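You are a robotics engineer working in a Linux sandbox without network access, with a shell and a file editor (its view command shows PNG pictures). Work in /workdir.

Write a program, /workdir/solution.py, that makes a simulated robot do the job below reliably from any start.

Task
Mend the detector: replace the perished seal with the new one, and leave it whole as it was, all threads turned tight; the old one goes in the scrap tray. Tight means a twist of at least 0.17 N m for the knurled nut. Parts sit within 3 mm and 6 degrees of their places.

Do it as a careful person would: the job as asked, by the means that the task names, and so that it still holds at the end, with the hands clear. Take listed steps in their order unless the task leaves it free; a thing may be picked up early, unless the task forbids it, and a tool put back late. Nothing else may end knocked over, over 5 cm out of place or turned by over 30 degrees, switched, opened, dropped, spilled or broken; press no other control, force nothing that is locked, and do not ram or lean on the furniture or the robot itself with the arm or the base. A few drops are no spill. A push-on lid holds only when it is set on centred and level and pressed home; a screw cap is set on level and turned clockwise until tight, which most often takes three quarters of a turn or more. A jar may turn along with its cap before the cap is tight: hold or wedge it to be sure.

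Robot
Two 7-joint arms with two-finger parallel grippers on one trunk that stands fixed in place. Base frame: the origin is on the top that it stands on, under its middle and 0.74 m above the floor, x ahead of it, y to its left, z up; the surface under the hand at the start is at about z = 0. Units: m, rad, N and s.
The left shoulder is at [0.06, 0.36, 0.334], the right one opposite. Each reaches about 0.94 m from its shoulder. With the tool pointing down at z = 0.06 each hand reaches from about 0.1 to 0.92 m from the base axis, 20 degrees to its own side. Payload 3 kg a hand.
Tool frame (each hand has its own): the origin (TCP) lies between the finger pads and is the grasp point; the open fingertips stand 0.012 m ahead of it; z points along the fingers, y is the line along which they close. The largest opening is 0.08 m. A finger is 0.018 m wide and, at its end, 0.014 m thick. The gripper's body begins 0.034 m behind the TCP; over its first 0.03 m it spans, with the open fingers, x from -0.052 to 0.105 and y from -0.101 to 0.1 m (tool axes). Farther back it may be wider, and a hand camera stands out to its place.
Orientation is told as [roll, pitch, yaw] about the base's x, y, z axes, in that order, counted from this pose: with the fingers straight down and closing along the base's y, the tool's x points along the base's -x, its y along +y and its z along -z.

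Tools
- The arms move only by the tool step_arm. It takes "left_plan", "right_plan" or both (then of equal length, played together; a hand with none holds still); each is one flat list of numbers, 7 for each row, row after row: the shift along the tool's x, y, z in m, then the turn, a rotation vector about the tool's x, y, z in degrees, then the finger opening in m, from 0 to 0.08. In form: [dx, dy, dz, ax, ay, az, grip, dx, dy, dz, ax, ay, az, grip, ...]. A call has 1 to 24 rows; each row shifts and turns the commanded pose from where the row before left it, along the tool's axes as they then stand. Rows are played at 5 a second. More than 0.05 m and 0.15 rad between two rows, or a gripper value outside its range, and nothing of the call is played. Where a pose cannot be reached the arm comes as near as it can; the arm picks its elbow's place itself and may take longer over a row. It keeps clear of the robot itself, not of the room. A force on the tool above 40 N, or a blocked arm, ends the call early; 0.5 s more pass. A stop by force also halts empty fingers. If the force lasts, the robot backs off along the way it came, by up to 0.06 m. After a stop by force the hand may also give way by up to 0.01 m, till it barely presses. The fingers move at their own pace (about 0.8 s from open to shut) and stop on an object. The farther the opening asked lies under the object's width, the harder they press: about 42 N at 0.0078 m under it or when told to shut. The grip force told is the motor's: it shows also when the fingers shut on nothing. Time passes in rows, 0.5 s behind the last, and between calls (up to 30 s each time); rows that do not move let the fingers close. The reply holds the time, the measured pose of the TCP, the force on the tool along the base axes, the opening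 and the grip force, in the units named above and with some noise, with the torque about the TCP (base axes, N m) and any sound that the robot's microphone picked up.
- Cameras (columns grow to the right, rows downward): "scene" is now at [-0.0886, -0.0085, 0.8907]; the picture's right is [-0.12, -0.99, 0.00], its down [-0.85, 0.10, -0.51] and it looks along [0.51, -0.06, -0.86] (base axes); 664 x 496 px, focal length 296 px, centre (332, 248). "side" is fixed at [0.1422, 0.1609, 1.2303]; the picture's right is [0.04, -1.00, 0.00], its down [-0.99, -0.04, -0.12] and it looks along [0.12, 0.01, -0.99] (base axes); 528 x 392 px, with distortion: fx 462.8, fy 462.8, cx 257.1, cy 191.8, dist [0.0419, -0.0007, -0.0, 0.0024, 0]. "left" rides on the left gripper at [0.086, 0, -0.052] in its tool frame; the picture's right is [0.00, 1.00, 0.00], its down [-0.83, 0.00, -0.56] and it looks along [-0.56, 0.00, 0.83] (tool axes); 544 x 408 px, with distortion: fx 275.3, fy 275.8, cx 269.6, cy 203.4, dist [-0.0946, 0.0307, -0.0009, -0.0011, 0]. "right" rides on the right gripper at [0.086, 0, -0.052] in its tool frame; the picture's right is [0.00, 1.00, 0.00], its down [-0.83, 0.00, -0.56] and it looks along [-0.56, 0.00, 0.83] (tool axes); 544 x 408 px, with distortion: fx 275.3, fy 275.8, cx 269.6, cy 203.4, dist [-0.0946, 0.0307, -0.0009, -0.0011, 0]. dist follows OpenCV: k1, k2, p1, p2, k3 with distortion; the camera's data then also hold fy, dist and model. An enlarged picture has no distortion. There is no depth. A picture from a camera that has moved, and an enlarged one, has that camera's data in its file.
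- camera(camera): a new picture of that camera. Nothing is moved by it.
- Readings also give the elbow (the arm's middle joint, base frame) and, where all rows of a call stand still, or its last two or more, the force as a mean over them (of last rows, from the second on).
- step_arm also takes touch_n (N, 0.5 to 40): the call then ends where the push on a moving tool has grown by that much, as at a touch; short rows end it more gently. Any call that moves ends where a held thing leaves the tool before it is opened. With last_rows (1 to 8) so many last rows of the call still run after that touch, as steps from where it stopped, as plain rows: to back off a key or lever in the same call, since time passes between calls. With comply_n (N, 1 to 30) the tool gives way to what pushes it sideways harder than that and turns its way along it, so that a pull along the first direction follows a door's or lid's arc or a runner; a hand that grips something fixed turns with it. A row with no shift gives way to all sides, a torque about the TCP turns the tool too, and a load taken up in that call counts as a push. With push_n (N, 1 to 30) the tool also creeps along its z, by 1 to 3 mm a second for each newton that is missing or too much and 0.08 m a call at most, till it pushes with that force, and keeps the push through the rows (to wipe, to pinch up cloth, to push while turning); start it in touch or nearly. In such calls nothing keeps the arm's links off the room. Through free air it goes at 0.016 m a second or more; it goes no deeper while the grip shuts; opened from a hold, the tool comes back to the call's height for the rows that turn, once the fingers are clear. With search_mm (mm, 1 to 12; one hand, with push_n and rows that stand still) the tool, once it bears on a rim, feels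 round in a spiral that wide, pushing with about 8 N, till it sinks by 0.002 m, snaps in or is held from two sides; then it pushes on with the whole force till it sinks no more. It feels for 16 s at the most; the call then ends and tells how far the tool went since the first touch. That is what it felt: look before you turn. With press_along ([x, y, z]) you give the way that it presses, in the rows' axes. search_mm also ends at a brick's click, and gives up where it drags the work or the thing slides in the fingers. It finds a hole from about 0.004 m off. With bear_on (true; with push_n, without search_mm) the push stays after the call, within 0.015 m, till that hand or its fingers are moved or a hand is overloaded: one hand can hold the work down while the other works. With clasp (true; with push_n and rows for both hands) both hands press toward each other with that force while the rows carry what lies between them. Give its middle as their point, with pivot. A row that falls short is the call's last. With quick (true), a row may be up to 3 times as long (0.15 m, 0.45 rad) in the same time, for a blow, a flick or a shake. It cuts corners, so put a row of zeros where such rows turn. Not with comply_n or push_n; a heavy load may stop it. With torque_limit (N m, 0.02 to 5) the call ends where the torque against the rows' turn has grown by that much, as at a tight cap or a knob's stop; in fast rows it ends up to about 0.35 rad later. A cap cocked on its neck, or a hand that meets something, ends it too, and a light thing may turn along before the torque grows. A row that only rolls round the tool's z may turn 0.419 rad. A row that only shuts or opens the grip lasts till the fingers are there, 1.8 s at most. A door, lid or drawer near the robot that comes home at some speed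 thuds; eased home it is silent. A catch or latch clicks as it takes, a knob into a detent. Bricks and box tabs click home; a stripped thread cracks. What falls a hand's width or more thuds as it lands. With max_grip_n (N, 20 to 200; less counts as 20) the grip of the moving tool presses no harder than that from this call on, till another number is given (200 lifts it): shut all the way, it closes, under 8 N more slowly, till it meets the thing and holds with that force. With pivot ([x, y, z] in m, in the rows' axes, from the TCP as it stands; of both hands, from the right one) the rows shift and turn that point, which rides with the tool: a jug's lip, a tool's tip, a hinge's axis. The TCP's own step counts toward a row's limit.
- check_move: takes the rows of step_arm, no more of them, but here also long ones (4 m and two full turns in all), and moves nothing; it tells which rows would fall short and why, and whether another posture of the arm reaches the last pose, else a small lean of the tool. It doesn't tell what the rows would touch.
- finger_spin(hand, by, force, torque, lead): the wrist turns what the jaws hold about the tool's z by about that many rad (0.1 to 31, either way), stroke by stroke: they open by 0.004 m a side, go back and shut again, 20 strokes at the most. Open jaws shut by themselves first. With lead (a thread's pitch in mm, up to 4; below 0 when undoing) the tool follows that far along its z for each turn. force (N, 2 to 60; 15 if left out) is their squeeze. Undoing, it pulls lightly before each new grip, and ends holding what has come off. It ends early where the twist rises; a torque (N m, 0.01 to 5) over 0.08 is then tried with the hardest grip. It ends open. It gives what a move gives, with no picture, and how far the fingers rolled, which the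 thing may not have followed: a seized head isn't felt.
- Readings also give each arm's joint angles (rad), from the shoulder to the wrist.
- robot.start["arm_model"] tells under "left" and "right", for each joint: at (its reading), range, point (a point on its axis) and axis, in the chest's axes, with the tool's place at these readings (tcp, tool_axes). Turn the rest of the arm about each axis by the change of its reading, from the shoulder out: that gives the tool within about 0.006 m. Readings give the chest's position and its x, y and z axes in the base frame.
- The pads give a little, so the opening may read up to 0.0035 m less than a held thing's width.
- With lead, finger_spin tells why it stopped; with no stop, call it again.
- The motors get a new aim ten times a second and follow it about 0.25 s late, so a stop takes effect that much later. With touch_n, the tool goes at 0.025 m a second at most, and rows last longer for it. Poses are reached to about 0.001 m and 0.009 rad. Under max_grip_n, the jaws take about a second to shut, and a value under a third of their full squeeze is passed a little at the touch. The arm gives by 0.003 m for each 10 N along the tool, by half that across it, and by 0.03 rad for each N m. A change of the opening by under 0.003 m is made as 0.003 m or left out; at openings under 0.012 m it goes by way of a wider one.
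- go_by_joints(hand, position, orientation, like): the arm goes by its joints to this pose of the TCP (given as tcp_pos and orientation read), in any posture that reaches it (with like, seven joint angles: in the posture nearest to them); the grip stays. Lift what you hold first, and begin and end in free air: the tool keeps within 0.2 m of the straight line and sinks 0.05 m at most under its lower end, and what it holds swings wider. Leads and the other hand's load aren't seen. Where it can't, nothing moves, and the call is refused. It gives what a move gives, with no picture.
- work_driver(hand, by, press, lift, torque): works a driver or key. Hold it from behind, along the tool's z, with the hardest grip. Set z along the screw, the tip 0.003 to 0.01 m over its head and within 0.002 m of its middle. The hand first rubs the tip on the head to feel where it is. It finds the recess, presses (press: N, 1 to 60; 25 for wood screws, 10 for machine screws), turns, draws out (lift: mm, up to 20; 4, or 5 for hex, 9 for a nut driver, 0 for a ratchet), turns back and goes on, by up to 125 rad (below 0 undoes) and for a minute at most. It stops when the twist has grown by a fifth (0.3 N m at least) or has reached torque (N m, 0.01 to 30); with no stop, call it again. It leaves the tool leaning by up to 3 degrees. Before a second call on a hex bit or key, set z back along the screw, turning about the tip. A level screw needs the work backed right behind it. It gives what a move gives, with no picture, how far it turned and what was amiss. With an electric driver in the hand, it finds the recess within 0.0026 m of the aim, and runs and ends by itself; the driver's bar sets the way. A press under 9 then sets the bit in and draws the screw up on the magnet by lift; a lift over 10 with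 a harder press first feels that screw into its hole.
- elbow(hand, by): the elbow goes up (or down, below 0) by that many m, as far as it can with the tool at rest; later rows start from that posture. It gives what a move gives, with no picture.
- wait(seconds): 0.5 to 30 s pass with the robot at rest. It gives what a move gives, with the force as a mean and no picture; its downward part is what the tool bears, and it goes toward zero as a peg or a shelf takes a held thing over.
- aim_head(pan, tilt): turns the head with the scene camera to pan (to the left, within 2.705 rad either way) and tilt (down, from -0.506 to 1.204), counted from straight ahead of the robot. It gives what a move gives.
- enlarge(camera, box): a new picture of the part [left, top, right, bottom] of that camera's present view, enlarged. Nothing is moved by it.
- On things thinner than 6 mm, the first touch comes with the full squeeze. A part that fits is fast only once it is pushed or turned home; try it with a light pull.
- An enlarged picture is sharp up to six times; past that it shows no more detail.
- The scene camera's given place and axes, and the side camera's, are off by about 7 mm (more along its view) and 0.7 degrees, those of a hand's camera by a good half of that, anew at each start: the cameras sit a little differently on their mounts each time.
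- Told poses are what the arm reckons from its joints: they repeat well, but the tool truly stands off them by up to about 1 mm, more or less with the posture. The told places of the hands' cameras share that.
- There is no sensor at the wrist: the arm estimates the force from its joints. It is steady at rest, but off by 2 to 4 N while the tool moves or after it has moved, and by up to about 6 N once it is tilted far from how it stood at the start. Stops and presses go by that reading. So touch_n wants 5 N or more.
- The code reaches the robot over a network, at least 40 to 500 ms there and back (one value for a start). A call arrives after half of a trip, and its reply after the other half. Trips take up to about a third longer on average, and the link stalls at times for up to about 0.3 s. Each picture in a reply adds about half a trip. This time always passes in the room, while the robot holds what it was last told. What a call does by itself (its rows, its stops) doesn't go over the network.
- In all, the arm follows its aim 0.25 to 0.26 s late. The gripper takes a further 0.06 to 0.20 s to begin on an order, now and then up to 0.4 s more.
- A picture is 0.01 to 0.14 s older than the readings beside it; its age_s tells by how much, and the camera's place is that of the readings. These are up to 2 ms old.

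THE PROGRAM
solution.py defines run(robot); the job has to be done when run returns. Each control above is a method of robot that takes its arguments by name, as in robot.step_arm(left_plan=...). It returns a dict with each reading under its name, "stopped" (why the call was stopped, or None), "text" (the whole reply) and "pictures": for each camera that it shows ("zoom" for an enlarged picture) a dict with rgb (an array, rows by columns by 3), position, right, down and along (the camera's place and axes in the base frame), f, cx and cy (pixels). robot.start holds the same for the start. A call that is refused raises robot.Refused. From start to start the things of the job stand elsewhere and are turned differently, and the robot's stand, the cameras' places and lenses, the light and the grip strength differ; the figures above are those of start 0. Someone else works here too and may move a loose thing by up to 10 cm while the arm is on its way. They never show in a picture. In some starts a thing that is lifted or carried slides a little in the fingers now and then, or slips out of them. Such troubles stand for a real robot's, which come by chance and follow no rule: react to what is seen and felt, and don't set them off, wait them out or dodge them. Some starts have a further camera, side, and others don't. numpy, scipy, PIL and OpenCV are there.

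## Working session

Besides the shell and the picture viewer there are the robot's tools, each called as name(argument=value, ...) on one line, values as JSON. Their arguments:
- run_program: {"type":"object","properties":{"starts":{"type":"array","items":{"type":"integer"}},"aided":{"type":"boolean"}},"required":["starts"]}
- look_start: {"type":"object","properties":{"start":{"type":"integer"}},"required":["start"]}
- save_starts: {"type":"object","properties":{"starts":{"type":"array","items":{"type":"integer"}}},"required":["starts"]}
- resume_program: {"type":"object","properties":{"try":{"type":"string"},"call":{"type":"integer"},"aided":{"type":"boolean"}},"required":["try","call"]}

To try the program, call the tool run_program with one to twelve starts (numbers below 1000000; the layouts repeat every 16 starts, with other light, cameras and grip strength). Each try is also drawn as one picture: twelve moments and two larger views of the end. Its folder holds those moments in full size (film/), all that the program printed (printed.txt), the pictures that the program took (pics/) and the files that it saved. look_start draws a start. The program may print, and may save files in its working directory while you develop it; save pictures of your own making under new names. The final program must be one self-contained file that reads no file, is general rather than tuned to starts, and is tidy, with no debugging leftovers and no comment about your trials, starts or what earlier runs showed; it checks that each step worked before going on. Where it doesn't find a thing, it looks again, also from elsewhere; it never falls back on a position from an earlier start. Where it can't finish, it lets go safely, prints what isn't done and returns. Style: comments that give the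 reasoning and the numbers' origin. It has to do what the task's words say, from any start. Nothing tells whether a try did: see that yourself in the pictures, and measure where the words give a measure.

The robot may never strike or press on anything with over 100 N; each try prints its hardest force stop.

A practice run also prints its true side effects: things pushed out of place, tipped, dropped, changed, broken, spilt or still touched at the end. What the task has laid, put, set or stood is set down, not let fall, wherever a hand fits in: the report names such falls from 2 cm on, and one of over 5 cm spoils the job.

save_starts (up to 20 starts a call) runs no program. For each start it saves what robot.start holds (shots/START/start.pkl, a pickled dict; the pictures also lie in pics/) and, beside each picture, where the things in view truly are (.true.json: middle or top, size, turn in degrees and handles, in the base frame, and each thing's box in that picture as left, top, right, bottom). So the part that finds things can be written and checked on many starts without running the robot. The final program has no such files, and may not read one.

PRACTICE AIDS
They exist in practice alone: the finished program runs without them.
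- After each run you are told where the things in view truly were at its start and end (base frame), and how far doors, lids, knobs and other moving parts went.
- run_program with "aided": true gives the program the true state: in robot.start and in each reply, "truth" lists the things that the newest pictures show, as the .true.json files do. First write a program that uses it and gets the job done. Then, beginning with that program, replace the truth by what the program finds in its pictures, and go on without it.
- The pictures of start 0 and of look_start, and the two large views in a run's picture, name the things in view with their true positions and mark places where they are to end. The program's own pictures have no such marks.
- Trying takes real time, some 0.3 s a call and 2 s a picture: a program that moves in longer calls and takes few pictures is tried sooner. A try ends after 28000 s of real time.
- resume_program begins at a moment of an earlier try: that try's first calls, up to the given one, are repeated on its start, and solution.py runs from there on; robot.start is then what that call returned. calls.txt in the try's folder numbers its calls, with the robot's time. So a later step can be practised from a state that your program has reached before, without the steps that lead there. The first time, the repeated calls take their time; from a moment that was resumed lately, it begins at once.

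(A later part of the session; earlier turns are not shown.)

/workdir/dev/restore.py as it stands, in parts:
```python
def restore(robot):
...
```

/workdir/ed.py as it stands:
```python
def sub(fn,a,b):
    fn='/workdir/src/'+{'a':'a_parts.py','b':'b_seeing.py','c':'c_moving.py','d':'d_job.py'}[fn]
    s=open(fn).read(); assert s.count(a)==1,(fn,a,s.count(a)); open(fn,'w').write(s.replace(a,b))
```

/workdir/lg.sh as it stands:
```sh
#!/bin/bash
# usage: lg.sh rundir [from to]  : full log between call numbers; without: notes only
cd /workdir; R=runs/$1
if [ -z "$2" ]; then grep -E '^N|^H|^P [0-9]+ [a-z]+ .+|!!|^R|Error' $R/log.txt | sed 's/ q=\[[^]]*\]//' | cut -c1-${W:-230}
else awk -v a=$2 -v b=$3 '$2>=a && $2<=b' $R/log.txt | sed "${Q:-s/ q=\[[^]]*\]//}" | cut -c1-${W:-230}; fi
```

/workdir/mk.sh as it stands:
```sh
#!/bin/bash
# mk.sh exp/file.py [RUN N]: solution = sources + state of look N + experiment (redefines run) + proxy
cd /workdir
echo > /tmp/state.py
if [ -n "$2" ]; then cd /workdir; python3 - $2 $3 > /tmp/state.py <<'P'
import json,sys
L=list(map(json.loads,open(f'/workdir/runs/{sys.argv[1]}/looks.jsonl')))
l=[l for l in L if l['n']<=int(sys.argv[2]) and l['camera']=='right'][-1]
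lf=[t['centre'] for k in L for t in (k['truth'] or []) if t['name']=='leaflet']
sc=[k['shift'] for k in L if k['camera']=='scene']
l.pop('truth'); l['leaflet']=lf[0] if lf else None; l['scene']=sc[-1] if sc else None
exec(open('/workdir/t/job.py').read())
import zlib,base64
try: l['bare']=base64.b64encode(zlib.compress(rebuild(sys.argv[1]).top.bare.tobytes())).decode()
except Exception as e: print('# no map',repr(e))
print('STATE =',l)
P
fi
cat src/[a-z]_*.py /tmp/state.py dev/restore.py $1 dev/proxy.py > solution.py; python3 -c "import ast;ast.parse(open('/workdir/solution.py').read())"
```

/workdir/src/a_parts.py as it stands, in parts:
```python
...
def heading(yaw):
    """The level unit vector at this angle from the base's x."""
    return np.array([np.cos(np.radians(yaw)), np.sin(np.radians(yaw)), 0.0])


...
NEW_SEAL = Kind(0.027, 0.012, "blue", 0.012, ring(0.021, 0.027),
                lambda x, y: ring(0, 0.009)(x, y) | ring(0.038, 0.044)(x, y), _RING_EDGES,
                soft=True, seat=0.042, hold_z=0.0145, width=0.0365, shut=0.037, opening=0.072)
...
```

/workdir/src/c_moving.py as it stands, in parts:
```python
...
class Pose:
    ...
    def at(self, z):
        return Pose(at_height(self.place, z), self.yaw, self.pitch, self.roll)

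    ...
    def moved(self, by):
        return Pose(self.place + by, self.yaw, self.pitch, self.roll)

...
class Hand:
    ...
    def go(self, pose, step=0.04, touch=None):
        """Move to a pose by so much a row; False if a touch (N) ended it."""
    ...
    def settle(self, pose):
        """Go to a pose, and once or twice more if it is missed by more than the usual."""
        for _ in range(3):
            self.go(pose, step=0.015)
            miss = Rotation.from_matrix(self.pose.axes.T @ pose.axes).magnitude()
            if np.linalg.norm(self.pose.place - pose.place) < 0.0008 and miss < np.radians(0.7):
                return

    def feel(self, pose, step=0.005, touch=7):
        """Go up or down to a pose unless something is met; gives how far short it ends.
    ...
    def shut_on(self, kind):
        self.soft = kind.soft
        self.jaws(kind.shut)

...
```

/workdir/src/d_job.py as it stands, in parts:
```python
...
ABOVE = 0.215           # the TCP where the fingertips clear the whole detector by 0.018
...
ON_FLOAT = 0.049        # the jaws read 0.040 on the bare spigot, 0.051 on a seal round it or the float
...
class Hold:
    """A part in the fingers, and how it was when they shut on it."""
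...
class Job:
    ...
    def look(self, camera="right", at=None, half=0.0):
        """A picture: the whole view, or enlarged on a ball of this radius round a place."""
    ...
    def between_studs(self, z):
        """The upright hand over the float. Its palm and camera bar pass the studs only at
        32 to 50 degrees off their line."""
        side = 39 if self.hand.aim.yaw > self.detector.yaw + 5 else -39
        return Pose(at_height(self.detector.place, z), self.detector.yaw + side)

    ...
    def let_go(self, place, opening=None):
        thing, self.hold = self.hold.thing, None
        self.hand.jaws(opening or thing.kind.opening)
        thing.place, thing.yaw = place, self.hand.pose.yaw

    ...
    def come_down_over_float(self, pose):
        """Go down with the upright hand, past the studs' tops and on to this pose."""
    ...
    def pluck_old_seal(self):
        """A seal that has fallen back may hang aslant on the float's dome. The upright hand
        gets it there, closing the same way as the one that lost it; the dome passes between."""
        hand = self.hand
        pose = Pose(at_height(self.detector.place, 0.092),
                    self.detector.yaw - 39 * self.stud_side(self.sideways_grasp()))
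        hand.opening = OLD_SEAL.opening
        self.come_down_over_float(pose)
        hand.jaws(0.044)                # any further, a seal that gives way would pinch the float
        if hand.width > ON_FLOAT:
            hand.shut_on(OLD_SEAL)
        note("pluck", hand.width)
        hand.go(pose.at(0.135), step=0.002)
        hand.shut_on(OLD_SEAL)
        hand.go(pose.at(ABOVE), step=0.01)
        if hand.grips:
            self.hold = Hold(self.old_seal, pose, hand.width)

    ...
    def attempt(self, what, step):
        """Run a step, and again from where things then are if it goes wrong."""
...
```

```bash
cd /workdir && ./lg.sh 065_start64 0 130 | sed -E "s/\{'touch_n': 10\}//; s/Mz=\S+ //" | cut -c1-125
```

```text
P 1 right float[335 140 73] seal[335 141 62] tube[210 15 40] head[186 191 21]y-148 nut[459 40 8] nut[186 89 8] old[460 -231 1
P 2 scene seal[335 141 61] gasket[210 15 82]
m 3 t=422.1 wait [335.2 140.6 70.9] [-0.1 -0.3 51.1] F[-2.1 -1.5 1.1] w=52.7 gf=40.9 {'seconds': 0.5}  
m 4 t=423.0 1 [335.2 140.6 70.9] [-0.1 -0.3 51.1] F[-1.6 -0.2 -0.8] w=52.7 gf=40.8   
m 5 t=423.9 1 [335.4 139.9 71.5] [-0.1 0.4 51.1] F[-2.7 -1.2 -1.9] w=52.7 gf=41.0   
m 6 t=425.7 4 [334.4 140.0 71.3] [0.0 0.2 51.1] F[-1.2 -0.5 -2.4] w=52.7 gf=41.1  TOUCH 
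m 7 t=427.2 4 [335.3 140.9 71.0] [-0.2 0.4 51.1] F[-5.8 -6.9 0.7] w=52.7 gf=40.8   
m 8 t=428.1 1 [335.2 140.8 71.2] [0.4 -0.3 51.2] F[-5.4 -4.3 -0.6] w=52.7 gf=40.9   
m 9 t=429.8 4 [335.3 140.4 71.1] [0.1 -0.3 51.2] F[-0.4 -0.6 0.4] w=52.7 gf=40.6  TOUCH 
m 10 t=431.1 3 [335.5 140.6 70.9] [0.0 0.0 50.7] F[-4.3 -8.1 -0.5] w=52.7 gf=41.0   
m 11 t=432.0 1 [335.3 140.9 70.9] [-0.1 0.2 51.3] F[-5.5 -7.6 -1.6] w=52.7 gf=41.4   
m 12 t=433.5 4 [334.6 140.0 72.0] [0.0 0.1 51.3] F[-1.2 -1.3 0.7] w=52.7 gf=41.7   
m 13 t=435.0 4 [335.6 140.7 71.2] [-0.1 0.4 51.3] F[-4.8 -7.2 1.0] w=52.7 gf=40.9   
m 14 t=435.9 1 [335.6 140.5 71.2] [0.2 -0.3 50.8] F[-4.2 -4.0 1.9] w=52.7 gf=40.6   
m 15 t=437.5 4 [335.1 140.6 70.7] [0.1 -0.3 50.9] F[-1.6 -2.0 -0.6] w=52.7 gf=41.2  TOUCH 
m 16 t=439.1 3 [335.5 140.8 70.5] [0.1 -0.2 50.9] F[-1.3 -2.3 -0.4] w=52.7 gf=41.4  TOUCH 
m 17 t=440.2 2 [335.2 140.1 72.0] [0.2 -0.3 51.4] F[-0.5 2.2 0.1] w=52.7 gf=40.9   
m 18 t=441.8 4 [334.6 140.5 71.9] [-0.2 -0.1 51.0] F[0.1 0.2 1.3] w=52.7 gf=41.2  TOUCH 
m 19 t=443.3 4 [335.2 140.8 70.9] [-0.2 0.1 51.6] F[-5.2 -7.2 0.4] w=52.7 gf=40.9   
m 20 t=444.3 1 [335.3 140.5 70.9] [0.3 -0.2 50.9] F[-3.4 -4.3 0.3] w=52.7 gf=40.3   
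m 21 t=445.8 4 [334.5 139.8 71.4] [0.2 0.3 51.1] F[-1.8 0.2 -0.2] w=52.7 gf=40.7   
m 22 t=446.6 4 [334.6 140.3 70.9] [0.1 0.0 50.9] F[-2.1 0.1 -0.7] w=52.7 gf=40.8  TOUCH 
m 23 t=447.6 1 [335.4 139.7 72.0] [0.2 -0.1 50.9] F[1.5 2.8 -3.0] w=52.7 gf=40.8   
m 24 t=448.8 3 [335.1 139.8 71.8] [0.2 0.0 51.0] F[0.1 3.5 0.1] w=52.7 gf=40.7  TOUCH 
m 25 t=450.7 4 [335.0 140.8 71.0] [-0.2 -0.4 51.4] F[-2.4 -0.7 1.2] w=52.7 gf=40.8  TOUCH 
m 26 t=451.6 1 [335.1 140.0 71.0] [-0.1 0.3 50.9] F[-1.5 -2.2 -0.9] w=52.7 gf=40.1   
m 27 t=453.2 3 [335.0 139.6 71.3] [-0.1 0.3 50.9] F[-1.3 -0.4 -1.4] w=52.7 gf=41.2  TOUCH 
m 28 t=454.7 4 [335.7 140.6 71.1] [0.1 0.4 51.0] F[-6.8 -7.0 1.2] w=52.7 gf=40.5   
m 29 t=455.6 1 [335.4 140.8 70.9] [0.0 0.0 51.1] F[-7.3 -6.3 2.0] w=52.7 gf=40.6   
P 30 right seal[335 141 61]t2
H 30 seal [0.1 0.4 1.4] tilt 2 w 52.7
N 30 t=455.6 RESULT 0.037 0.0712 0
m 31 t=456.8 1 [335.4 140.7 71.1] [0.1 -0.1 51.1] F[-6.3 -2.7 -0.6] w=52.7 gf=41.2   
m 32 t=457.6 1 [335.4 140.9 71.8] [0.1 -0.2 51.0] F[-4.7 -2.2 -2.0] w=52.7 gf=40.9   
m 33 t=459.1 4 [334.4 139.9 72.9] [0.0 -0.1 51.1] F[-0.9 2.0 -2.4] w=52.7 gf=41.1   
m 34 t=460.6 4 [335.4 140.9 72.3] [0.1 -0.1 51.1] F[-4.4 -3.9 1.0] w=52.7 gf=40.9   
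m 35 t=461.5 1 [335.4 140.9 72.2] [0.1 -0.1 51.1] F[-4.5 -3.6 0.6] w=52.7 gf=41.5   
m 36 t=463.0 4 [334.8 139.8 73.1] [-0.1 -0.3 51.4] F[0.1 3.4 -2.6] w=52.7 gf=40.6   
m 37 t=464.5 4 [335.7 140.6 72.5] [-0.2 0.3 51.0] F[-1.5 -4.3 0.1] w=52.7 gf=41.4   
m 38 t=465.4 1 [335.6 140.6 72.5] [0.1 -0.1 51.1] F[-1.7 -0.9 -0.1] w=52.7 gf=41.4   
m 39 t=467.2 4 [334.5 139.9 72.8] [0.1 -0.1 51.1] F[-0.6 -0.7 -0.4] w=52.7 gf=41.5  TOUCH 
m 40 t=468.8 4 [335.4 141.1 71.7] [0.1 0.4 51.1] F[-6.9 -6.9 0.4] w=52.7 gf=41.2   
m 41 t=469.9 2 [335.3 141.0 71.8] [-0.3 -0.1 51.1] F[-4.2 -4.3 -1.1] w=52.7 gf=41.3   
m 42 t=471.4 4 [334.8 139.9 72.7] [-0.2 -0.3 51.1] F[-2.4 2.3 -0.1] w=52.7 gf=40.5   
m 43 t=472.9 4 [335.7 140.5 72.4] [0.1 0.3 51.1] F[-5.7 -3.9 1.6] w=52.7 gf=40.8   
m 44 t=473.8 1 [335.4 140.6 72.7] [0.0 -0.3 51.2] F[-4.4 -1.4 -0.2] w=52.7 gf=40.6   
m 45 t=475.3 4 [334.6 140.1 73.1] [0.1 -0.4 51.1] F[4.3 8.0 1.0] w=52.7 gf=41.1   
m 46 t=476.8 4 [335.2 140.9 71.8] [-0.1 0.0 51.2] F[-1.9 -3.2 -0.7] w=52.7 gf=41.1   
m 47 t=477.7 1 [335.1 140.9 72.0] [-0.1 -0.1 51.2] F[-2.7 -3.5 -0.9] w=52.7 gf=41.8   
m 48 t=479.2 4 [334.6 139.7 73.1] [-0.1 -0.3 51.2] F[1.1 2.1 -1.4] w=52.7 gf=40.5   
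m 49 t=480.7 4 [335.4 141.0 71.8] [0.0 0.5 51.2] F[-3.4 -2.6 -0.8] w=52.7 gf=41.2   
m 50 t=481.9 2 [335.8 140.6 72.9] [0.3 0.1 50.7] F[-1.3 -2.6 -0.5] w=52.7 gf=41.2   
m 51 t=483.7 4 [334.7 139.8 72.8] [0.4 0.1 50.7] F[0.4 -0.5 -1.6] w=52.4 gf=42.1  TOUCH 
m 52 t=485.2 4 [335.4 140.9 72.0] [-0.1 0.1 51.3] F[-4.7 -7.1 2.1] w=52.4 gf=41.0   
m 53 t=486.1 1 [335.3 140.9 72.0] [0.0 0.0 51.2] F[-4.2 -3.3 0.0] w=52.4 gf=41.0   
m 54 t=487.6 4 [334.5 139.9 73.1] [0.0 -0.3 51.2] F[-0.4 -0.1 1.3] w=52.4 gf=41.2   
m 55 t=489.1 4 [335.3 141.1 73.0] [0.0 0.0 51.2] F[-4.5 -3.4 1.3] w=52.4 gf=41.7   
m 56 t=490.1 2 [335.3 140.8 72.1] [0.0 -0.1 51.2] F[-3.6 -2.1 2.6] w=52.4 gf=41.2   
P 57 right seal[335 141 63]t4
H 57 seal [0.1 0.4 0.6] tilt 4 w 52.4
N 57 t=490.1 RESULT 0.037 0.0725 0
m 58 t=491.8 1 [335.5 140.5 71.8] [0.1 0.0 50.7] F[-3.8 -3.1 0.8] w=52.7 gf=21.7   
m 59 t=492.9 1 [335.4 140.7 71.3] [0.1 0.1 51.2] F[-1.3 -2.2 0.4] w=52.7 gf=21.4   
m 60 t=494.5 4 [335.0 139.7 71.8] [0.0 0.0 51.2] F[-3.2 -1.5 0.0] w=52.7 gf=21.3  TOUCH 
m 61 t=496.0 4 [335.7 140.9 70.1] [-0.4 0.2 50.8] F[-5.2 -5.6 0.3] w=52.7 gf=21.3   
m 62 t=497.1 2 [335.2 141.3 70.8] [-0.1 -0.1 51.3] F[-3.0 -2.0 -3.9] w=52.7 gf=21.2   
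m 63 t=498.5 4 [335.1 140.4 71.9] [-0.1 -0.3 51.3] F[1.3 4.3 -2.8] w=52.7 gf=21.5   
m 64 t=499.8 3 [335.7 140.7 70.6] [0.3 0.1 50.8] F[-1.4 -4.3 0.1] w=52.7 gf=21.2   
m 65 t=500.9 2 [335.5 140.9 71.9] [-0.1 -0.2 51.3] F[-1.0 0.0 -0.5] w=52.7 gf=21.3   
m 66 t=502.6 4 [334.5 140.1 71.7] [-0.1 -0.1 51.3] F[-2.5 0.2 -1.2] w=52.7 gf=20.8  TOUCH 
m 67 t=504.1 4 [335.7 141.3 70.2] [0.3 0.6 50.8] F[-7.5 -7.2 1.5] w=52.7 gf=20.3   
m 68 t=505.2 2 [335.4 141.3 70.7] [0.2 -0.3 51.3] F[-5.0 -3.8 -1.0] w=52.7 gf=21.0   
m 69 t=506.7 4 [335.0 140.0 72.8] [0.1 -0.4 51.4] F[0.8 3.7 -0.3] w=52.4 gf=20.5   
m 70 t=508.1 4 [335.0 141.0 70.3] [-0.1 -0.1 51.1] F[-4.8 -2.7 2.2] w=52.4 gf=19.8   
m 71 t=509.2 2 [335.4 140.7 70.8] [-0.1 -0.2 51.1] F[-4.0 -1.2 0.1] w=52.4 gf=20.5   
m 72 t=510.7 4 [335.2 139.8 71.9] [-0.1 0.2 50.9] F[-1.1 3.5 -1.7] w=52.4 gf=19.2   
m 73 t=512.2 4 [334.8 140.4 70.8] [-0.1 0.2 50.9] F[-2.4 -2.4 2.1] w=52.0 gf=18.6   
m 74 t=513.1 1 [335.0 140.4 70.8] [0.2 0.0 51.3] F[-2.9 -3.3 -0.1] w=52.0 gf=18.4   
m 75 t=515.1 4 [334.7 140.1 71.1] [0.1 0.0 51.5] F[-0.2 3.4 -2.7] w=52.0 gf=18.4  TOUCH 
m 76 t=516.6 4 [335.0 140.4 70.8] [0.2 -0.1 51.1] F[-6.9 -6.4 1.8] w=51.7 gf=17.2   
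m 77 t=517.5 1 [334.9 140.5 70.9] [-0.2 0.0 51.2] F[-6.8 -7.2 2.1] w=51.7 gf=17.7   
m 78 t=519.0 4 [334.9 140.0 72.3] [-0.2 -0.1 51.2] F[-2.9 -2.4 -1.8] w=51.7 gf=17.5   
m 79 t=520.5 4 [335.2 140.6 70.7] [0.2 0.0 50.8] F[-6.6 -6.2 2.4] w=52.0 gf=17.1   
m 80 t=521.4 1 [335.1 140.6 70.7] [-0.2 0.0 51.3] F[-6.0 -3.0 -0.8] w=51.7 gf=17.9   
m 81 t=522.9 4 [335.0 140.0 70.9] [-0.3 -0.1 51.3] F[1.0 7.0 -3.3] w=51.7 gf=17.8   
m 82 t=524.4 4 [335.1 140.8 71.5] [0.0 0.0 50.9] F[-4.9 -4.3 1.8] w=51.7 gf=17.5   
m 83 t=525.3 1 [335.1 140.8 71.5] [0.0 -0.1 50.9] F[-4.8 -4.1 1.8] w=51.7 gf=17.9   
P 84 right seal[336 141 62]t10
H 84 seal [-0.7 -0.6 1.0] tilt 10 w 51.7
N 84 t=525.3 RESULT 0.049 0.0712 0
m 85 t=526.5 1 [335.1 140.9 71.6] [0.0 -0.1 50.9] F[-5.0 -4.1 1.8] w=51.7 gf=17.3   
m 86 t=527.3 1 [335.5 140.7 72.5] [0.0 -0.2 50.9] F[-3.9 -1.9 0.4] w=51.7 gf=17.6   
m 87 t=528.8 4 [334.9 139.6 72.7] [0.4 -0.1 51.2] F[-0.1 2.4 -2.1] w=51.7 gf=18.4   
m 88 t=530.3 4 [335.7 141.2 72.7] [-0.3 0.1 51.2] F[-1.5 -2.9 -1.2] w=51.7 gf=17.6   
m 89 t=531.4 2 [335.7 141.2 72.7] [-0.3 0.1 51.2] F[-1.2 -1.8 -1.0] w=51.7 gf=17.8   
m 90 t=533.1 4 [334.5 140.1 72.2] [0.0 0.0 51.0] F[0.5 2.5 -0.9] w=51.7 gf=17.4  TOUCH 
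m 91 t=534.7 4 [335.6 141.3 72.5] [0.0 0.2 50.9] F[-5.3 -3.5 0.4] w=51.7 gf=17.9   
m 92 t=535.8 2 [335.7 141.3 72.6] [0.0 0.1 50.9] F[-4.9 -1.0 -0.1] w=51.7 gf=17.9   
m 93 t=537.2 4 [334.8 139.8 72.9] [0.0 -0.2 51.3] F[0.1 5.6 -4.3] w=51.7 gf=17.7   
m 94 t=538.7 4 [335.7 141.1 72.4] [0.1 0.1 51.4] F[-4.5 -3.6 1.8] w=51.7 gf=17.4   
m 95 t=539.8 2 [335.7 141.1 72.5] [0.1 0.1 50.9] F[-0.9 0.1 -0.2] w=51.7 gf=17.6   
m 96 t=541.7 4 [335.0 140.0 72.4] [0.1 0.0 50.9] F[-0.6 1.1 0.5] w=51.7 gf=17.8  TOUCH 
m 97 t=543.2 4 [335.9 141.2 72.7] [-0.2 0.1 51.0] F[-4.5 -6.2 2.9] w=51.7 gf=17.7   
m 98 t=544.3 2 [335.9 141.0 72.9] [0.1 -0.3 51.0] F[-2.0 -2.7 1.1] w=51.7 gf=17.6   
m 99 t=545.9 4 [334.7 140.4 71.5] [0.0 -0.1 51.0] F[-0.7 1.5 -0.2] w=51.7 gf=17.2  TOUCH 
m 100 t=547.3 4 [335.9 141.1 72.8] [0.1 0.1 51.2] F[-4.3 -3.5 -1.5] w=51.7 gf=17.7   
m 101 t=548.4 2 [335.9 141.1 72.9] [0.1 0.0 51.2] F[-2.4 -0.2 -0.8] w=51.7 gf=17.5   
m 102 t=550.1 5 [334.8 139.9 72.7] [0.1 -0.2 51.3] F[2.1 3.5 -0.9] w=51.7 gf=17.9   
m 103 t=551.6 4 [334.9 140.8 71.6] [-0.3 0.2 51.2] F[-1.8 -2.9 -0.5] w=51.7 gf=17.9   
m 104 t=552.8 2 [334.7 140.7 72.6] [0.0 -0.2 50.8] F[-2.3 -0.8 -1.2] w=51.7 gf=18.4   
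m 105 t=554.6 4 [334.9 139.9 73.2] [0.0 -0.3 50.7] F[0.5 1.2 -1.0] w=51.7 gf=17.6  TOUCH 
m 106 t=556.1 4 [335.9 141.3 72.6] [-0.3 0.4 51.3] F[-4.5 -4.8 1.6] w=51.7 gf=17.1   
m 107 t=557.2 2 [335.9 141.2 72.7] [0.0 0.0 51.3] F[-1.7 -1.2 -0.4] w=51.7 gf=17.3   
m 108 t=559.2 5 [334.6 139.9 72.6] [0.0 0.0 51.3] F[-0.3 0.5 0.0] w=51.7 gf=17.5  TOUCH 
m 109 t=561.0 4 [335.0 140.8 71.4] [0.0 0.3 50.8] F[-1.9 -1.7 -1.0] w=51.7 gf=17.2  TOUCH 
m 110 t=562.1 2 [334.8 140.8 73.2] [-0.1 -0.4 51.3] F[-1.2 -1.9 0.2] w=51.7 gf=17.4   
P 111 right seal[336 141 63]t10
H 111 seal [-0.8 -0.8 1.7] tilt 10 w 51.7
N 111 t=562.1 RESULT 0.049 0.0725 0
```

```bash
cd /workdir && cat > /tmp/e.py <<'E'
from ed import sub
sub('d','''        self.come_down_over_float(pose)
        if not self.hold:
            hand.shut_on(NEW_SEAL)
            self.hold = Hold(seal, pose, hand.width)
        if hand.width > ON_FLOAT:       # on the float it is round again and forces the jaws open
            # With under 1 mm of play, its near or far side may rest on the rim: sway that off.
            with contextlib.suppress(Trouble):
''','''        self.come_down_over_float(pose)
        caught = not self.hold or hand.pose.place[2] > pose.place[2] + 0.001
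        if not self.hold:
            hand.shut_on(NEW_SEAL)
            self.hold = Hold(seal, pose, hand.width)
        if caught and hand.width > ON_FLOAT:
            # With under 1 mm of play, its near or far side may rest on the rim: sway that off.
            with contextlib.suppress(Trouble):
''')
E
python3 /tmp/e.py; sed -n '209,213p' runs/064_start64/calls.txt; cat > exp/e16.py <<'E'

def run(robot):
    job=restore(robot); hand=job.hand; hand.soft=True; hand.opening=0.037
    job.hold=Hold(job.new_seal,hand.pose,hand.width)
    pose=job.between_studs(0.0712)
    off=pose.moved(OFF[0]*1e-3*heading(pose.yaw)+OFF[1]*1e-3*heading(pose.yaw+90))
    hand.settle(pose.at(0.135)); hand.feel(pose.at(0.085),step=0.003)
    hand.go(off.at(0.085)); hand.go(off,step=0.002); job.look()
    job.let_go(job.new_seal.home,0.06); hand.go(pose.at(ABOVE),step=0.02)
    job.attempt('new seal on', job.fit_new_seal)
    job.look()
E
(cat exp/e16.py; echo "OFF=(2.5,0)") > /tmp/x.py; ./mk.sh /tmp/x.py 064_start64 212
```

```text
209 408.0 s step_arm
210 409.9 s step_arm
211 411.0 s step_arm
212 414.2 s step_arm
213 418.3 s step_arm
```

resume_program(try="064_start64", call=212, aided=true)

```text
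start 64: the program ran to its end; ended at 912 s after 316 calls; force stops 0; side effects: none; picture: runs/066_start64/film.png
truly, at the start (base frame, m): detector float middle [0.335, 0.14, 0.073], turned -90.0 degrees; seal middle [0.379, -0.017, 0.006], turned -127.0 degrees; sight tube middle [0.335, 0.14, 0.094], turned -90.0 degrees; vent head middle [0.335, 0.14, 0.164], turned -90.0 degrees; knurled nut middle [0.335, 0.181, 0.163], turned -90.0 degrees; knurled nut middle [0.335, 0.099, 0.163], turned -90.0 degrees; perished seal middle [0.335, 0.14, 0.048], turned -90.0 degrees; scrap tray top [0.459, -0.23, 0.004], turned -122.0 degrees; scrap tray middle [0.459, -0.23, 0.011], turned -122.0 degrees; leaflet middle [0.572, 0.515, 0.133], turned -81.0 degrees
truly, at the end (base frame, m): detector float middle [0.336, 0.141, 0.073], turned -90.0 degrees; seal middle [0.336, 0.142, 0.06], turned -147.0 degrees; sight tube middle [0.21, 0.015, 0.04], turned -88.0 degrees; top gasket middle [0.21, 0.015, 0.082], turned -88.0 degrees; vent head middle [0.186, 0.191, 0.021], turned -148.0 degrees; knurled nut middle [0.459, 0.04, 0.008], turned 104.0 degrees; knurled nut middle [0.186, 0.089, 0.008], turned 138.0 degrees; perished seal middle [0.46, -0.231, 0.01], turned -77.0 degrees; scrap tray top [0.459, -0.23, 0.004], turned -122.0 degrees; scrap tray middle [0.459, -0.23, 0.011], turned -122.0 degrees; leaflet middle [0.572, 0.515, 0.133], turned -81.0 degrees
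new seal on: the new seal does not lie on its seat
new seal on: the new seal does not lie on its seat
new seal on: the new seal does not lie on its seat
new seal on: the new seal does not lie on its seat
new seal on: the new seal does not lie on its seat
```

```bash
cd /workdir && cat > ns.sh <<'E'
#!/bin/bash
cd /workdir; R=$(ls runs | tail -1); ./lg.sh $R 0 200 | awk '/^[PHN]/ || /!!/ || ($1=="m" && $7+0<76 && $7+0>60)' | grep -v '^P [12] ' | grep -v 'right $' | sed -E "s/\{'touch_n': [0-9]+\}//; s/Mz=\S+ //; s/ t=\S+//" | cut -c1-110
E
chmod +x ns.sh; ./ns.sh; (cat exp/e16.py; echo "OFF=(-2.5,0)") > /tmp/x.py; ./mk.sh /tmp/x.py 064_start64 212
```

```text
m 7 7 [336.8 142.8 73.7] [0.2 -0.2 51.1] F[-2.8 -1.0 6.4] w=52.7 gf=41.0   
P 8 right seal[337 142 64]t8
H 8 seal [0.5 -0.7 1.2] tilt 8 w 52.7
m 9 1 [336.8 142.8 73.7] [0.2 -0.1 51.1] F[-2.2 -1.1 0.7] w=59.5 gf=0.1   
N 10 STEP new seal on
P 12 right seal[336 142 61]t22
N 12 sits new seal [7.4659 7.026  0.    ] 0 0.2888 0.6311
N 13 sits new seal [2.6139 5.9774 0.    ] 0 0.3313 0.6997
m 18 7 [334.9 139.9 71.0] [0.0 0.1 51.0] F[-2.5 -0.1 -1.4] w=59.5 gf=0.1   
m 19 1 [334.6 140.4 71.2] [0.0 0.1 51.0] F[-2.6 0.8 -0.2] w=52.7 gf=41.3   
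m 20 3 [334.5 140.2 71.3] [0.0 0.1 51.1] F[-2.2 -0.6 -0.3] w=52.7 gf=41.7  TOUCH 
m 21 4 [334.7 140.5 71.1] [-0.1 0.5 51.2] F[-3.6 -1.3 -1.1] w=52.7 gf=40.9  TOUCH 
m 22 1 [334.7 140.6 71.3] [0.1 -0.2 50.8] F[-1.4 15.8 0.8] w=52.7 gf=41.4   
m 23 1 [334.7 140.5 71.2] [0.1 -0.1 50.8] F[-1.1 -0.5 -0.6] w=59.5 gf=0.1   
P 26 right seal[337 143 61]t23
N 26 sits new seal [2.7164 6.3132 0.    ] 0 0.3441 0.7175
N 27 sits new seal [5.1064 4.7757 0.    ] 0 0.3573 0.6931
m 32 7 [335.2 140.7 71.5] [-0.2 0.1 50.7] F[-2.1 -1.9 0.4] w=59.5 gf=0.0   
m 33 1 [334.8 141.0 71.5] [-0.2 0.1 50.8] F[-3.3 -0.6 -0.1] w=52.7 gf=40.8   
m 34 4 [334.9 140.7 71.5] [-0.1 -0.2 50.8] F[-3.9 -0.2 0.1] w=52.7 gf=40.6  TOUCH 
m 35 3 [335.2 141.1 71.5] [0.0 0.5 51.0] F[-9.0 -3.2 1.4] w=52.7 gf=40.6   
m 36 1 [335.1 141.3 71.5] [-0.1 0.0 51.1] F[-8.7 -5.1 3.2] w=52.7 gf=40.7   
m 37 1 [335.1 141.3 71.4] [-0.1 0.0 51.2] F[-3.2 -1.3 -0.6] w=59.5 gf=0.0   
P 40 right float[336 141 73] seal[337 143 61]t24
N 40 sits new seal [7.828  8.1995 0.    ] 0 0.3358 0.6326
N 41 sits new seal [7.8399 8.188  0.    ] 0 0.33 0.6316
m 46 7 [334.6 140.4 70.5] [-0.1 0.2 50.7] F[-1.8 0.3 0.8] w=59.5 gf=0.1   
m 47 1 [334.5 140.4 70.7] [-0.1 0.1 50.7] F[-1.9 0.3 1.0] w=52.4 gf=41.2   
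m 48 3 [334.4 140.1 70.8] [-0.1 0.3 50.7] F[-1.2 0.1 1.5] w=52.4 gf=41.4  TOUCH 
m 49 4 [334.7 140.5 71.0] [0.1 0.2 51.3] F[-7.1 -6.2 1.7] w=52.4 gf=41.3   
m 50 1 [334.8 140.8 71.3] [0.1 -0.1 50.9] F[-7.6 -6.0 1.0] w=52.4 gf=41.4   
m 51 1 [334.7 140.8 71.3] [0.1 -0.1 51.0] F[-0.6 -0.4 -0.2] w=59.5 gf=0.1   
P 54 right seal[337 143 61]t23
N 54 sits new seal [8.1776 8.2166 0.    ] 0 0.3553 0.6377
N 55 sits new seal [8.2672 8.1859 0.    ] 0 0.3474 0.633
m 61 7 [334.7 140.1 71.2] [-0.1 -0.1 51.0] F[-1.6 4.8 3.8] w=59.5 gf=0.1   
m 62 1 [334.4 140.3 70.9] [-0.1 0.1 50.5] F[-1.8 0.7 0.8] w=52.7 gf=41.5   
m 63 3 [334.3 140.1 71.0] [0.0 0.2 50.5] F[-4.1 1.7 0.1] w=52.7 gf=40.6  TOUCH 
m 64 4 [334.8 140.8 71.2] [-0.2 0.1 51.3] F[-7.6 -4.9 1.6] w=52.7 gf=41.1   
m 65 1 [334.9 140.9 71.3] [0.1 0.0 51.1] F[-9.0 -4.5 3.6] w=52.7 gf=41.0   
m 66 1 [334.9 140.9 71.3] [0.1 0.0 51.1] F[-1.8 -0.6 1.1] w=59.5 gf=0.1   
N 67 TROUBLE the new seal does not lie on its seat
P 68 right seal[337 143 62]t22
N 70 STEP new seal on
N 73 sits new seal [3.1841 5.8772 0.    ] 0 0.3413 0.6256
N 74 sits new seal [-0.0654  8.7345  0.    ] 0 0.3186 0.623
m 81 7 [335.2 140.6 71.5] [0.2 0.2 50.7] F[-1.4 -0.1 1.6] w=59.5 gf=0.0   
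m 82 1 [334.8 140.7 71.5] [0.0 0.0 51.0] F[-4.0 1.2 2.0] w=52.7 gf=41.0   
m 83 4 [334.7 140.2 71.6] [0.0 0.2 51.1] F[-2.7 1.1 1.3] w=52.7 gf=40.9  TOUCH 
m 84 4 [334.8 140.7 71.6] [0.2 -0.2 51.0] F[-4.0 -1.9 -0.4] w=52.7 gf=41.0  TOUCH 
m 85 1 [334.5 140.2 71.1] [-0.1 0.2 51.0] F[-2.6 1.5 1.0] w=52.7 gf=40.5   
m 86 1 [334.4 139.8 71.0] [-0.1 0.2 51.0] F[-1.5 0.7 -0.4] w=59.5 gf=0.1   
P 89 right seal[337 142 61]t21
N 89 sits new seal [2.8279 6.0864 0.    ] 0 0.3246 0.7205
N 90 sits new seal [2.7973 6.1097 0.    ] 0 0.3257 0.7202
m 95 7 [335.1 140.1 71.4] [0.0 -0.1 50.9] F[-1.1 -0.2 1.4] w=59.5 gf=0.2   
m 96 1 [334.8 140.2 71.3] [0.0 0.0 51.0] F[-3.0 -1.9 1.7] w=52.7 gf=41.0   
m 97 3 [334.8 140.1 71.4] [0.0 0.0 50.9] F[-2.0 -0.1 -0.2] w=52.7 gf=41.0  TOUCH 
m 98 4 [335.0 140.3 71.3] [-0.1 0.3 50.9] F[-6.7 -7.2 2.8] w=52.7 gf=41.1   
m 99 1 [335.0 140.4 71.2] [-0.1 0.3 50.9] F[-6.5 -7.2 2.6] w=52.7 gf=41.7   
m 100 1 [334.9 140.2 71.2] [-0.1 0.4 50.9] F[-1.2 -1.0 -0.3] w=59.5 gf=0.0   
N 103 sits new seal [2.4887 5.8447 0.    ] 0 0.3262 0.7122
N 104 sits new seal [2.4893 5.8916 0.    ] 0 0.3311 0.7139
m 110 7 [335.6 140.4 71.3] [-0.1 -0.3 51.1] F[0.0 1.6 -0.1] w=59.5 gf=0.0   
m 111 1 [335.2 140.5 71.1] [-0.1 0.0 50.6] F[-2.0 -1.1 1.9] w=52.7 gf=41.0   
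m 112 4 [335.1 140.4 70.8] [-0.2 0.3 50.6] F[-4.5 -5.1 4.0] w=52.7 gf=41.1  TOUCH 
m 113 3 [335.3 140.5 71.0] [0.1 0.0 51.1] F[-5.0 -7.1 2.8] w=52.7 gf=40.6   
m 114 1 [335.3 140.5 71.0] [0.1 0.0 51.1] F[-5.0 -7.0 2.7] w=52.7 gf=41.5   
m 115 1 [335.2 140.4 71.0] [0.1 0.0 51.1] F[0.1 -0.6 -0.3] w=59.5 gf=0.1   
P 118 right seal[336 142 61]t20
N 118 sits new seal [1.9069 5.149  0.    ] 0 0.3067 0.709
N 119 sits new seal [2.0397 5.1516 0.    ] 0 0.3168 0.7093
m 124 7 [334.9 140.3 70.8] [-0.1 0.0 51.0] F[-1.2 -0.6 0.6] w=59.5 gf=0.0   
m 125 1 [335.0 140.2 70.8] [-0.1 0.0 51.0] F[-1.0 -1.7 0.8] w=52.7 gf=40.7   
m 126 4 [334.7 139.8 70.8] [-0.2 0.3 51.0] F[-1.5 1.3 -1.7] w=52.7 gf=40.8  TOUCH 
m 127 4 [334.9 140.1 71.0] [0.0 0.1 51.1] F[-2.7 -1.7 -1.2] w=52.7 gf=40.9  TOUCH 
m 128 1 [335.0 140.3 70.8] [0.1 0.0 50.9] F[6.2 8.2 -1.0] w=52.4 gf=41.2  TOUCH 
m 129 1 [334.9 140.3 70.9] [0.2 0.0 51.0] F[-0.5 0.9 0.4] w=60.5 gf=0.0   
N 130 TROUBLE the new seal does not lie on its seat
P 131 right seal[336 142 61]t19
N 133 STEP new seal on
N 136 sits new seal [2.5579 3.4122 0.    ] 0 0.383 0.6395
N 137 sits new seal [2.4844 3.4348 0.    ] 0 0.3946 0.6447
m 142 7 [335.3 140.3 71.4] [-0.2 -0.2 51.1] F[-1.4 -0.2 -1.1] w=60.5 gf=0.1   
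m 143 1 [335.2 140.4 71.5] [-0.2 -0.2 51.1] F[-2.5 0.9 -1.3] w=52.4 gf=40.8   
m 144 4 [334.9 139.8 71.3] [0.3 0.2 50.7] F[-2.2 0.2 0.1] w=52.4 gf=41.0  TOUCH 
m 145 4 [335.0 140.2 71.2] [-0.3 0.4 51.2] F[-3.7 -1.1 1.7] w=52.4 gf=40.9  TOUCH 
m 146 1 [335.0 140.1 71.5] [0.2 0.2 50.9] F[-1.0 -0.9 -0.5] w=52.4 gf=40.7   
m 147 1 [335.2 140.3 71.5] [0.2 -0.1 50.8] F[-0.5 -2.1 -0.5] w=60.2 gf=0.1   
P 150 right seal[336 142 60]t18
N 150 sits new seal [1.9193 4.623  0.    ] 0 0.3074 0.7019
N 151 sits new seal [1.9129 4.6713 0.    ] 0 0.2976 0.7006
m 156 7 [335.2 140.5 70.9] [-0.1 0.1 50.8] F[-1.1 -1.5 0.9] w=60.2 gf=0.1   
m 157 1 [335.3 140.6 72.2] [-0.1 0.0 50.8] F[-1.3 -0.6 2.3] w=52.4 gf=40.6   
m 158 4 [335.1 140.4 71.9] [-0.2 -0.1 50.9] F[-1.0 0.3 1.5] w=52.4 gf=41.7  TOUCH 
m 159 3 [335.2 140.5 71.9] [0.2 0.2 50.8] F[-1.7 -0.5 1.2] w=52.4 gf=41.3  TOUCH 
m 160 1 [335.2 140.4 71.9] [0.2 0.2 51.2] F[-1.9 -1.7 3.2] w=52.4 gf=41.4   
m 161 1 [335.0 140.1 70.5] [-0.1 0.0 51.3] F[-1.0 -1.9 -0.2] w=60.2 gf=0.0   
P 164 right seal[336 141 60]t17
N 164 sits new seal [7.884  7.2336 0.    ] 0 0.3493 0.5858
N 165 sits new seal [7.8908 7.2562 0.    ] 0 0.3226 0.5782
m 170 7 [335.0 140.2 70.9] [-0.1 0.0 50.8] F[-2.3 -0.8 0.7] w=60.2 gf=0.1   
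m 171 1 [334.9 140.3 71.1] [-0.1 0.0 50.8] F[-2.7 -0.7 0.9] w=52.4 gf=41.3   
m 172 3 [334.9 140.2 71.2] [-0.1 0.0 50.8] F[-0.9 -0.5 2.1] w=52.4 gf=40.7  TOUCH 
m 173 4 [335.0 140.3 71.1] [0.1 0.3 50.8] F[-6.3 -6.9 3.7] w=52.4 gf=41.2   
m 174 1 [335.0 140.3 71.1] [0.0 0.1 51.1] F[-7.6 -7.8 3.7] w=52.4 gf=41.5   
m 175 1 [335.0 140.2 71.0] [0.0 0.0 51.1] F[-2.1 -1.5 0.2] w=60.2 gf=0.1   
N 178 sits new seal [1.6155 4.4435 0.    ] 0 0.3171 0.7061
N 179 sits new seal [1.5901 4.7137 0.    ] 0 0.3367 0.6974
m 184 7 [335.0 140.2 70.6] [0.0 0.1 51.2] F[-2.7 -1.6 0.1] w=60.2 gf=0.0   
m 185 1 [334.8 140.4 70.9] [0.0 0.1 51.2] F[-3.0 -1.5 0.5] w=52.4 gf=41.0   
m 186 4 [334.6 140.0 71.1] [-0.1 0.3 50.8] F[-0.5 3.2 0.1] w=52.0 gf=41.4  TOUCH 
m 187 4 [334.6 140.3 70.9] [-0.2 0.1 51.0] F[-1.5 -1.4 -0.3] w=52.0 gf=40.8  TOUCH 
m 188 1 [335.0 140.1 71.7] [0.0 0.0 51.0] F[-1.0 -1.1 1.1] w=52.0 gf=40.8   
m 189 1 [335.0 140.4 72.0] [0.2 -0.2 51.1] F[-1.6 -0.3 -0.6] w=60.2 gf=0.1   
N 190 TROUBLE the new seal does not lie on its seat
N 193 STEP new seal on
N 196 sits new seal [2.1773 2.6199 0.    ] 0 0.3685 0.6493
N 197 sits new seal [2.218  2.6527 0.    ] 0 0.3624 0.6492
```

resume_program(try="064_start64", call=212, aided=true)

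```text
start 64: the program ran to its end; ended at 429 s after 13 calls; force stops 0; side effects: none; picture: runs/067_start64/film.png
truly, at the start (base frame, m): detector float middle [0.335, 0.14, 0.073], turned -90.0 degrees; seal middle [0.379, -0.017, 0.006], turned -127.0 degrees; sight tube middle [0.335, 0.14, 0.094], turned -90.0 degrees; vent head middle [0.335, 0.14, 0.164], turned -90.0 degrees; knurled nut middle [0.335, 0.181, 0.163], turned -90.0 degrees; knurled nut middle [0.335, 0.099, 0.163], turned -90.0 degrees; perished seal middle [0.335, 0.14, 0.048], turned -90.0 degrees; scrap tray top [0.459, -0.23, 0.004], turned -122.0 degrees; scrap tray middle [0.459, -0.23, 0.011], turned -122.0 degrees; leaflet middle [0.572, 0.515, 0.133], turned -81.0 degrees
truly, at the end (base frame, m): detector float middle [0.335, 0.14, 0.073], turned -90.0 degrees; seal middle [0.335, 0.14, 0.048], turned -154.0 degrees; sight tube middle [0.21, 0.015, 0.04], turned -88.0 degrees; top gasket middle [0.21, 0.015, 0.082], turned -88.0 degrees; vent head middle [0.186, 0.191, 0.021], turned -148.0 degrees; knurled nut middle [0.459, 0.04, 0.008], turned 104.0 degrees; knurled nut middle [0.186, 0.089, 0.008], turned 138.0 degrees; perished seal middle [0.46, -0.231, 0.01], turned -77.0 degrees; scrap tray top [0.459, -0.23, 0.004], turned -122.0 degrees; scrap tray middle [0.459, -0.23, 0.011], turned -122.0 degrees; leaflet middle [0.572, 0.515, 0.133], turned -81.0 degrees
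```

```bash
cd /workdir && ./ns.sh; (cat exp/e16.py; echo "OFF=(0,2.5)") > /tmp/x.py; ./mk.sh /tmp/x.py 064_start64 212
```

```text
m 7 8 [334.2 139.4 73.2] [-0.1 -0.1 51.0] F[-0.1 -0.4 3.3] w=52.7 gf=41.0   
P 8 right seal[334 139 64]t5
H 8 seal [0.4 -0.1 0.7] tilt 5 w 52.7
m 9 1 [333.6 139.3 72.4] [0.0 0.5 50.7] F[0.2 2.7 2.1] w=59.5 gf=0.0   
N 10 STEP new seal on
P 12 right seal[335 140 48]
N 12 sits new seal [ 0.4314 -0.025   0.    ] 0 0.6715 0.6852
```

resume_program(try="064_start64", call=212, aided=true)

```text
start 64: the program ran to its end; ended at 429 s after 13 calls; force stops 0; side effects: none; picture: runs/068_start64/film.png
truly, at the start (base frame, m): detector float middle [0.335, 0.14, 0.073], turned -90.0 degrees; seal middle [0.379, -0.017, 0.006], turned -127.0 degrees; sight tube middle [0.335, 0.14, 0.094], turned -90.0 degrees; vent head middle [0.335, 0.14, 0.164], turned -90.0 degrees; knurled nut middle [0.335, 0.181, 0.163], turned -90.0 degrees; knurled nut middle [0.335, 0.099, 0.163], turned -90.0 degrees; perished seal middle [0.335, 0.14, 0.048], turned -90.0 degrees; scrap tray top [0.459, -0.23, 0.004], turned -122.0 degrees; scrap tray middle [0.459, -0.23, 0.011], turned -122.0 degrees; leaflet middle [0.572, 0.515, 0.133], turned -81.0 degrees
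truly, at the end (base frame, m): detector float middle [0.335, 0.14, 0.073], turned -90.0 degrees; seal middle [0.335, 0.14, 0.048], turned -152.0 degrees; sight tube middle [0.21, 0.015, 0.04], turned -88.0 degrees; top gasket middle [0.21, 0.015, 0.082], turned -88.0 degrees; vent head middle [0.186, 0.191, 0.021], turned -148.0 degrees; knurled nut middle [0.459, 0.04, 0.008], turned 104.0 degrees; knurled nut middle [0.186, 0.089, 0.008], turned 138.0 degrees; perished seal middle [0.46, -0.231, 0.01], turned -77.0 degrees; scrap tray top [0.459, -0.23, 0.004], turned -122.0 degrees; leaflet middle [0.572, 0.515, 0.133], turned -81.0 degrees; scrap tray middle [0.459, -0.23, 0.011], turned -122.0 degrees
```

```bash
cd /workdir && ./ns.sh
```

```text
m 7 7 [334.6 141.6 75.2] [-0.3 -0.2 50.9] F[-2.1 -4.3 10.1] w=52.7 gf=41.0   
P 8 right seal[335 141 66]t1
H 8 seal [0.2 -0.6 0.7] tilt 1 w 52.7
m 9 1 [334.8 141.4 74.9] [-0.3 -0.1 50.8] F[-3.2 -1.5 1.6] w=59.8 gf=0.0   
N 10 STEP new seal on
P 12 right seal[335 140 48]
N 12 sits new seal [ 0.2773 -0.1349  0.    ] 0 0.6935 0.6884
```

```bash
cd /workdir && for d in 034_start11 034_start5 034_start0 034_start4 034_start6; do echo "== $d"; ./lg.sh $d 0 400 | awk '/STEP new seal/{on++} on>=1 && on<=2' | awk '($1=="m" && $7+0<90 && $7+0>60) || /^H/' | head -7 | cut -c1-130; done; for d in runs/{049,059,062,064}_start*; do awk '/STEP new seal/{on=1} /STEP sight tube on/{on=0} on && $1=="m" && $7+0<78 && $7+0>65 && /w=5[0-3]/ && !seen {printf "%s ", $7; seen=1}' $d/log.txt; done
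```

```text
== 034_start11
H 195 seal [-1.8 1.6 0.5] tilt 0 w 37.4
H 201 seal [-1.2 0.9 0.4] tilt 0 w 37.4
m 202 t=454.2 17 [285.1 190.0 85.3] [0.1 -0.1 52.2] F[-0.6 1.9 -0.2] Mz=0.04 w=52.5 gf=39.7 {'touch_n': 7}  
m 203 t=457.1 10 [285.7 190.1 72.4] [0.1 0.0 52.2] F[-0.5 0.1 2.6] Mz=-0.03 w=52.5 gf=40.5 {'touch_n': 7}  
m 204 t=458.5 1 [285.6 190.4 71.5] [0.2 0.0 52.2] F[-0.4 0.6 0.5] Mz=-0.02 w=59.5 gf=0.1   
== 034_start5
H 199 seal [-0.9 0.4 0.6] tilt 0 w 38.0
H 201 seal [-0.9 0.5 0.1] tilt 0 w 38.2
H 219 seal [-0.4 -0.2 0.0] tilt 0 w 38.7
H 225 seal [-0.2 0.3 2.4] tilt 0 w 38.7
m 226 t=419.0 17 [335.1 139.4 84.6] [0.0 -0.1 51.8] F[1.3 -2.4 2.1] Mz=0.22 w=51.7 gf=45.4 {'touch_n': 7}  
m 227 t=421.6 10 [335.1 140.5 73.1] [0.0 -0.3 51.9] F[1.9 1.1 5.3] Mz=-0.02 w=51.5 gf=44.6 {'touch_n': 7}  
m 228 t=423.6 1 [335.1 140.5 73.1] [0.0 -0.3 51.8] F[1.0 -1.6 2.4] Mz=-0.03 w=60.5 gf=0.1   
== 034_start0
H 196 seal [0.7 -0.1 -0.2] tilt 0 w 36.6
H 202 seal [-0.2 -0.7 -0.3] tilt 0 w 36.6
m 203 t=383.5 17 [334.8 140.7 85.4] [0.0 -0.4 51.9] F[0.0 0.1 0.9] Mz=0.14 w=52.6 gf=41.9 {'touch_n': 7}  
m 204 t=386.1 10 [334.6 140.7 71.5] [0.0 -0.4 51.9] F[0.5 0.9 1.8] Mz=0.15 w=52.6 gf=41.9 {'touch_n': 7}  
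m 205 t=387.1 1 [334.6 140.8 71.5] [-0.3 0.0 51.9] F[0.3 1.5 1.4] Mz=0.04 w=59.7 gf=0.1   
m 219 t=400.5 7 [209.3 14.3 74.5] [-0.1 -0.4 53.2] F[1.6 0.0 2.6] Mz=0.10 w=71.7 gf=0.0 {'touch_n': 7}  
m 220 t=402.2 1 [209.2 14.4 74.6] [0.0 -0.4 53.2] F[1.8 0.0 2.4] Mz=0.11 w=49.6 gf=24.9   
== 034_start4
H 191 seal [0.3 0.3 0.9] tilt 0 w 37.3
H 197 seal [0.1 -0.4 0.4] tilt 0 w 37.3
m 198 t=426.8 17 [335.3 140.6 85.4] [0.1 0.0 51.9] F[1.6 -0.2 1.0] Mz=-0.04 w=52.9 gf=37.4 {'touch_n': 7}  
m 199 t=429.5 10 [335.3 140.1 72.3] [0.1 0.0 51.9] F[1.0 0.2 2.8] Mz=-0.01 w=52.9 gf=36.8 {'touch_n': 7}  
m 200 t=430.7 1 [335.2 140.2 70.8] [0.1 0.0 51.8] F[0.9 0.5 4.0] Mz=-0.09 w=60.0 gf=0.0   
m 213 t=445.2 7 [210.0 215.8 74.3] [0.0 0.1 30.4] F[1.5 1.0 1.5] Mz=-0.04 w=72.0 gf=0.0 {'touch_n': 7}  
m 214 t=447.0 1 [210.0 215.8 74.7] [0.1 0.0 30.4] F[1.7 0.9 1.3] Mz=-0.07 w=49.5 gf=36.3   
== 034_start6
H 195 seal [0.2 1.1 0.2] tilt 0 w 36.5
H 202 seal [-0.2 0.2 4.1] tilt 0 w 36.5
m 203 t=408.1 17 [335.1 139.9 84.7] [0.1 0.1 51.8] F[0.2 0.3 0.2] Mz=0.01 w=51.1 gf=41.0 {'touch_n': 7}  
m 204 t=410.8 10 [335.5 139.4 71.4] [0.2 0.1 51.8] F[2.1 0.9 2.2] Mz=-0.06 w=51.1 gf=41.3 {'touch_n': 7}  
m 205 t=412.4 1 [335.5 139.5 71.3] [-0.2 0.5 51.8] F[0.7 -0.3 2.6] Mz=-0.21 w=60.1 gf=0.1   
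m 219 t=427.7 7 [510.6 -9.6 74.4] [-0.4 -0.1 52.5] F[-0.2 -0.6 2.5] Mz=-0.09 w=72.2 gf=0.1 {'touch_n': 7}  
m 220 t=429.6 1 [510.7 -10.0 74.3] [-0.1 -0.5 52.5] F[0.8 -3.3 1.1] Mz=-0.16 w=49.7 gf=39.9   
71.6] 72.8] 75.1] 70.8] 73.8] 70.9] 71.2] 71.6] 72.1] 71.6] 70.9] 74.6] 71.5] 72.0] 71.1] 74.6] 71.4] 70.9] 70.8] 72.0] 71.9] 71.3] 71.3] 71.5] 70.3] 71.5] 71.2] 71.6] 70.9] 71.2] 71.2] 71.4] 71.5] 71.2] 71.6] 71.3] 71.3] 71.6] 71.0] 71.2] 71.6] 71.0] 71.5] 71.0] 75.4] 
```

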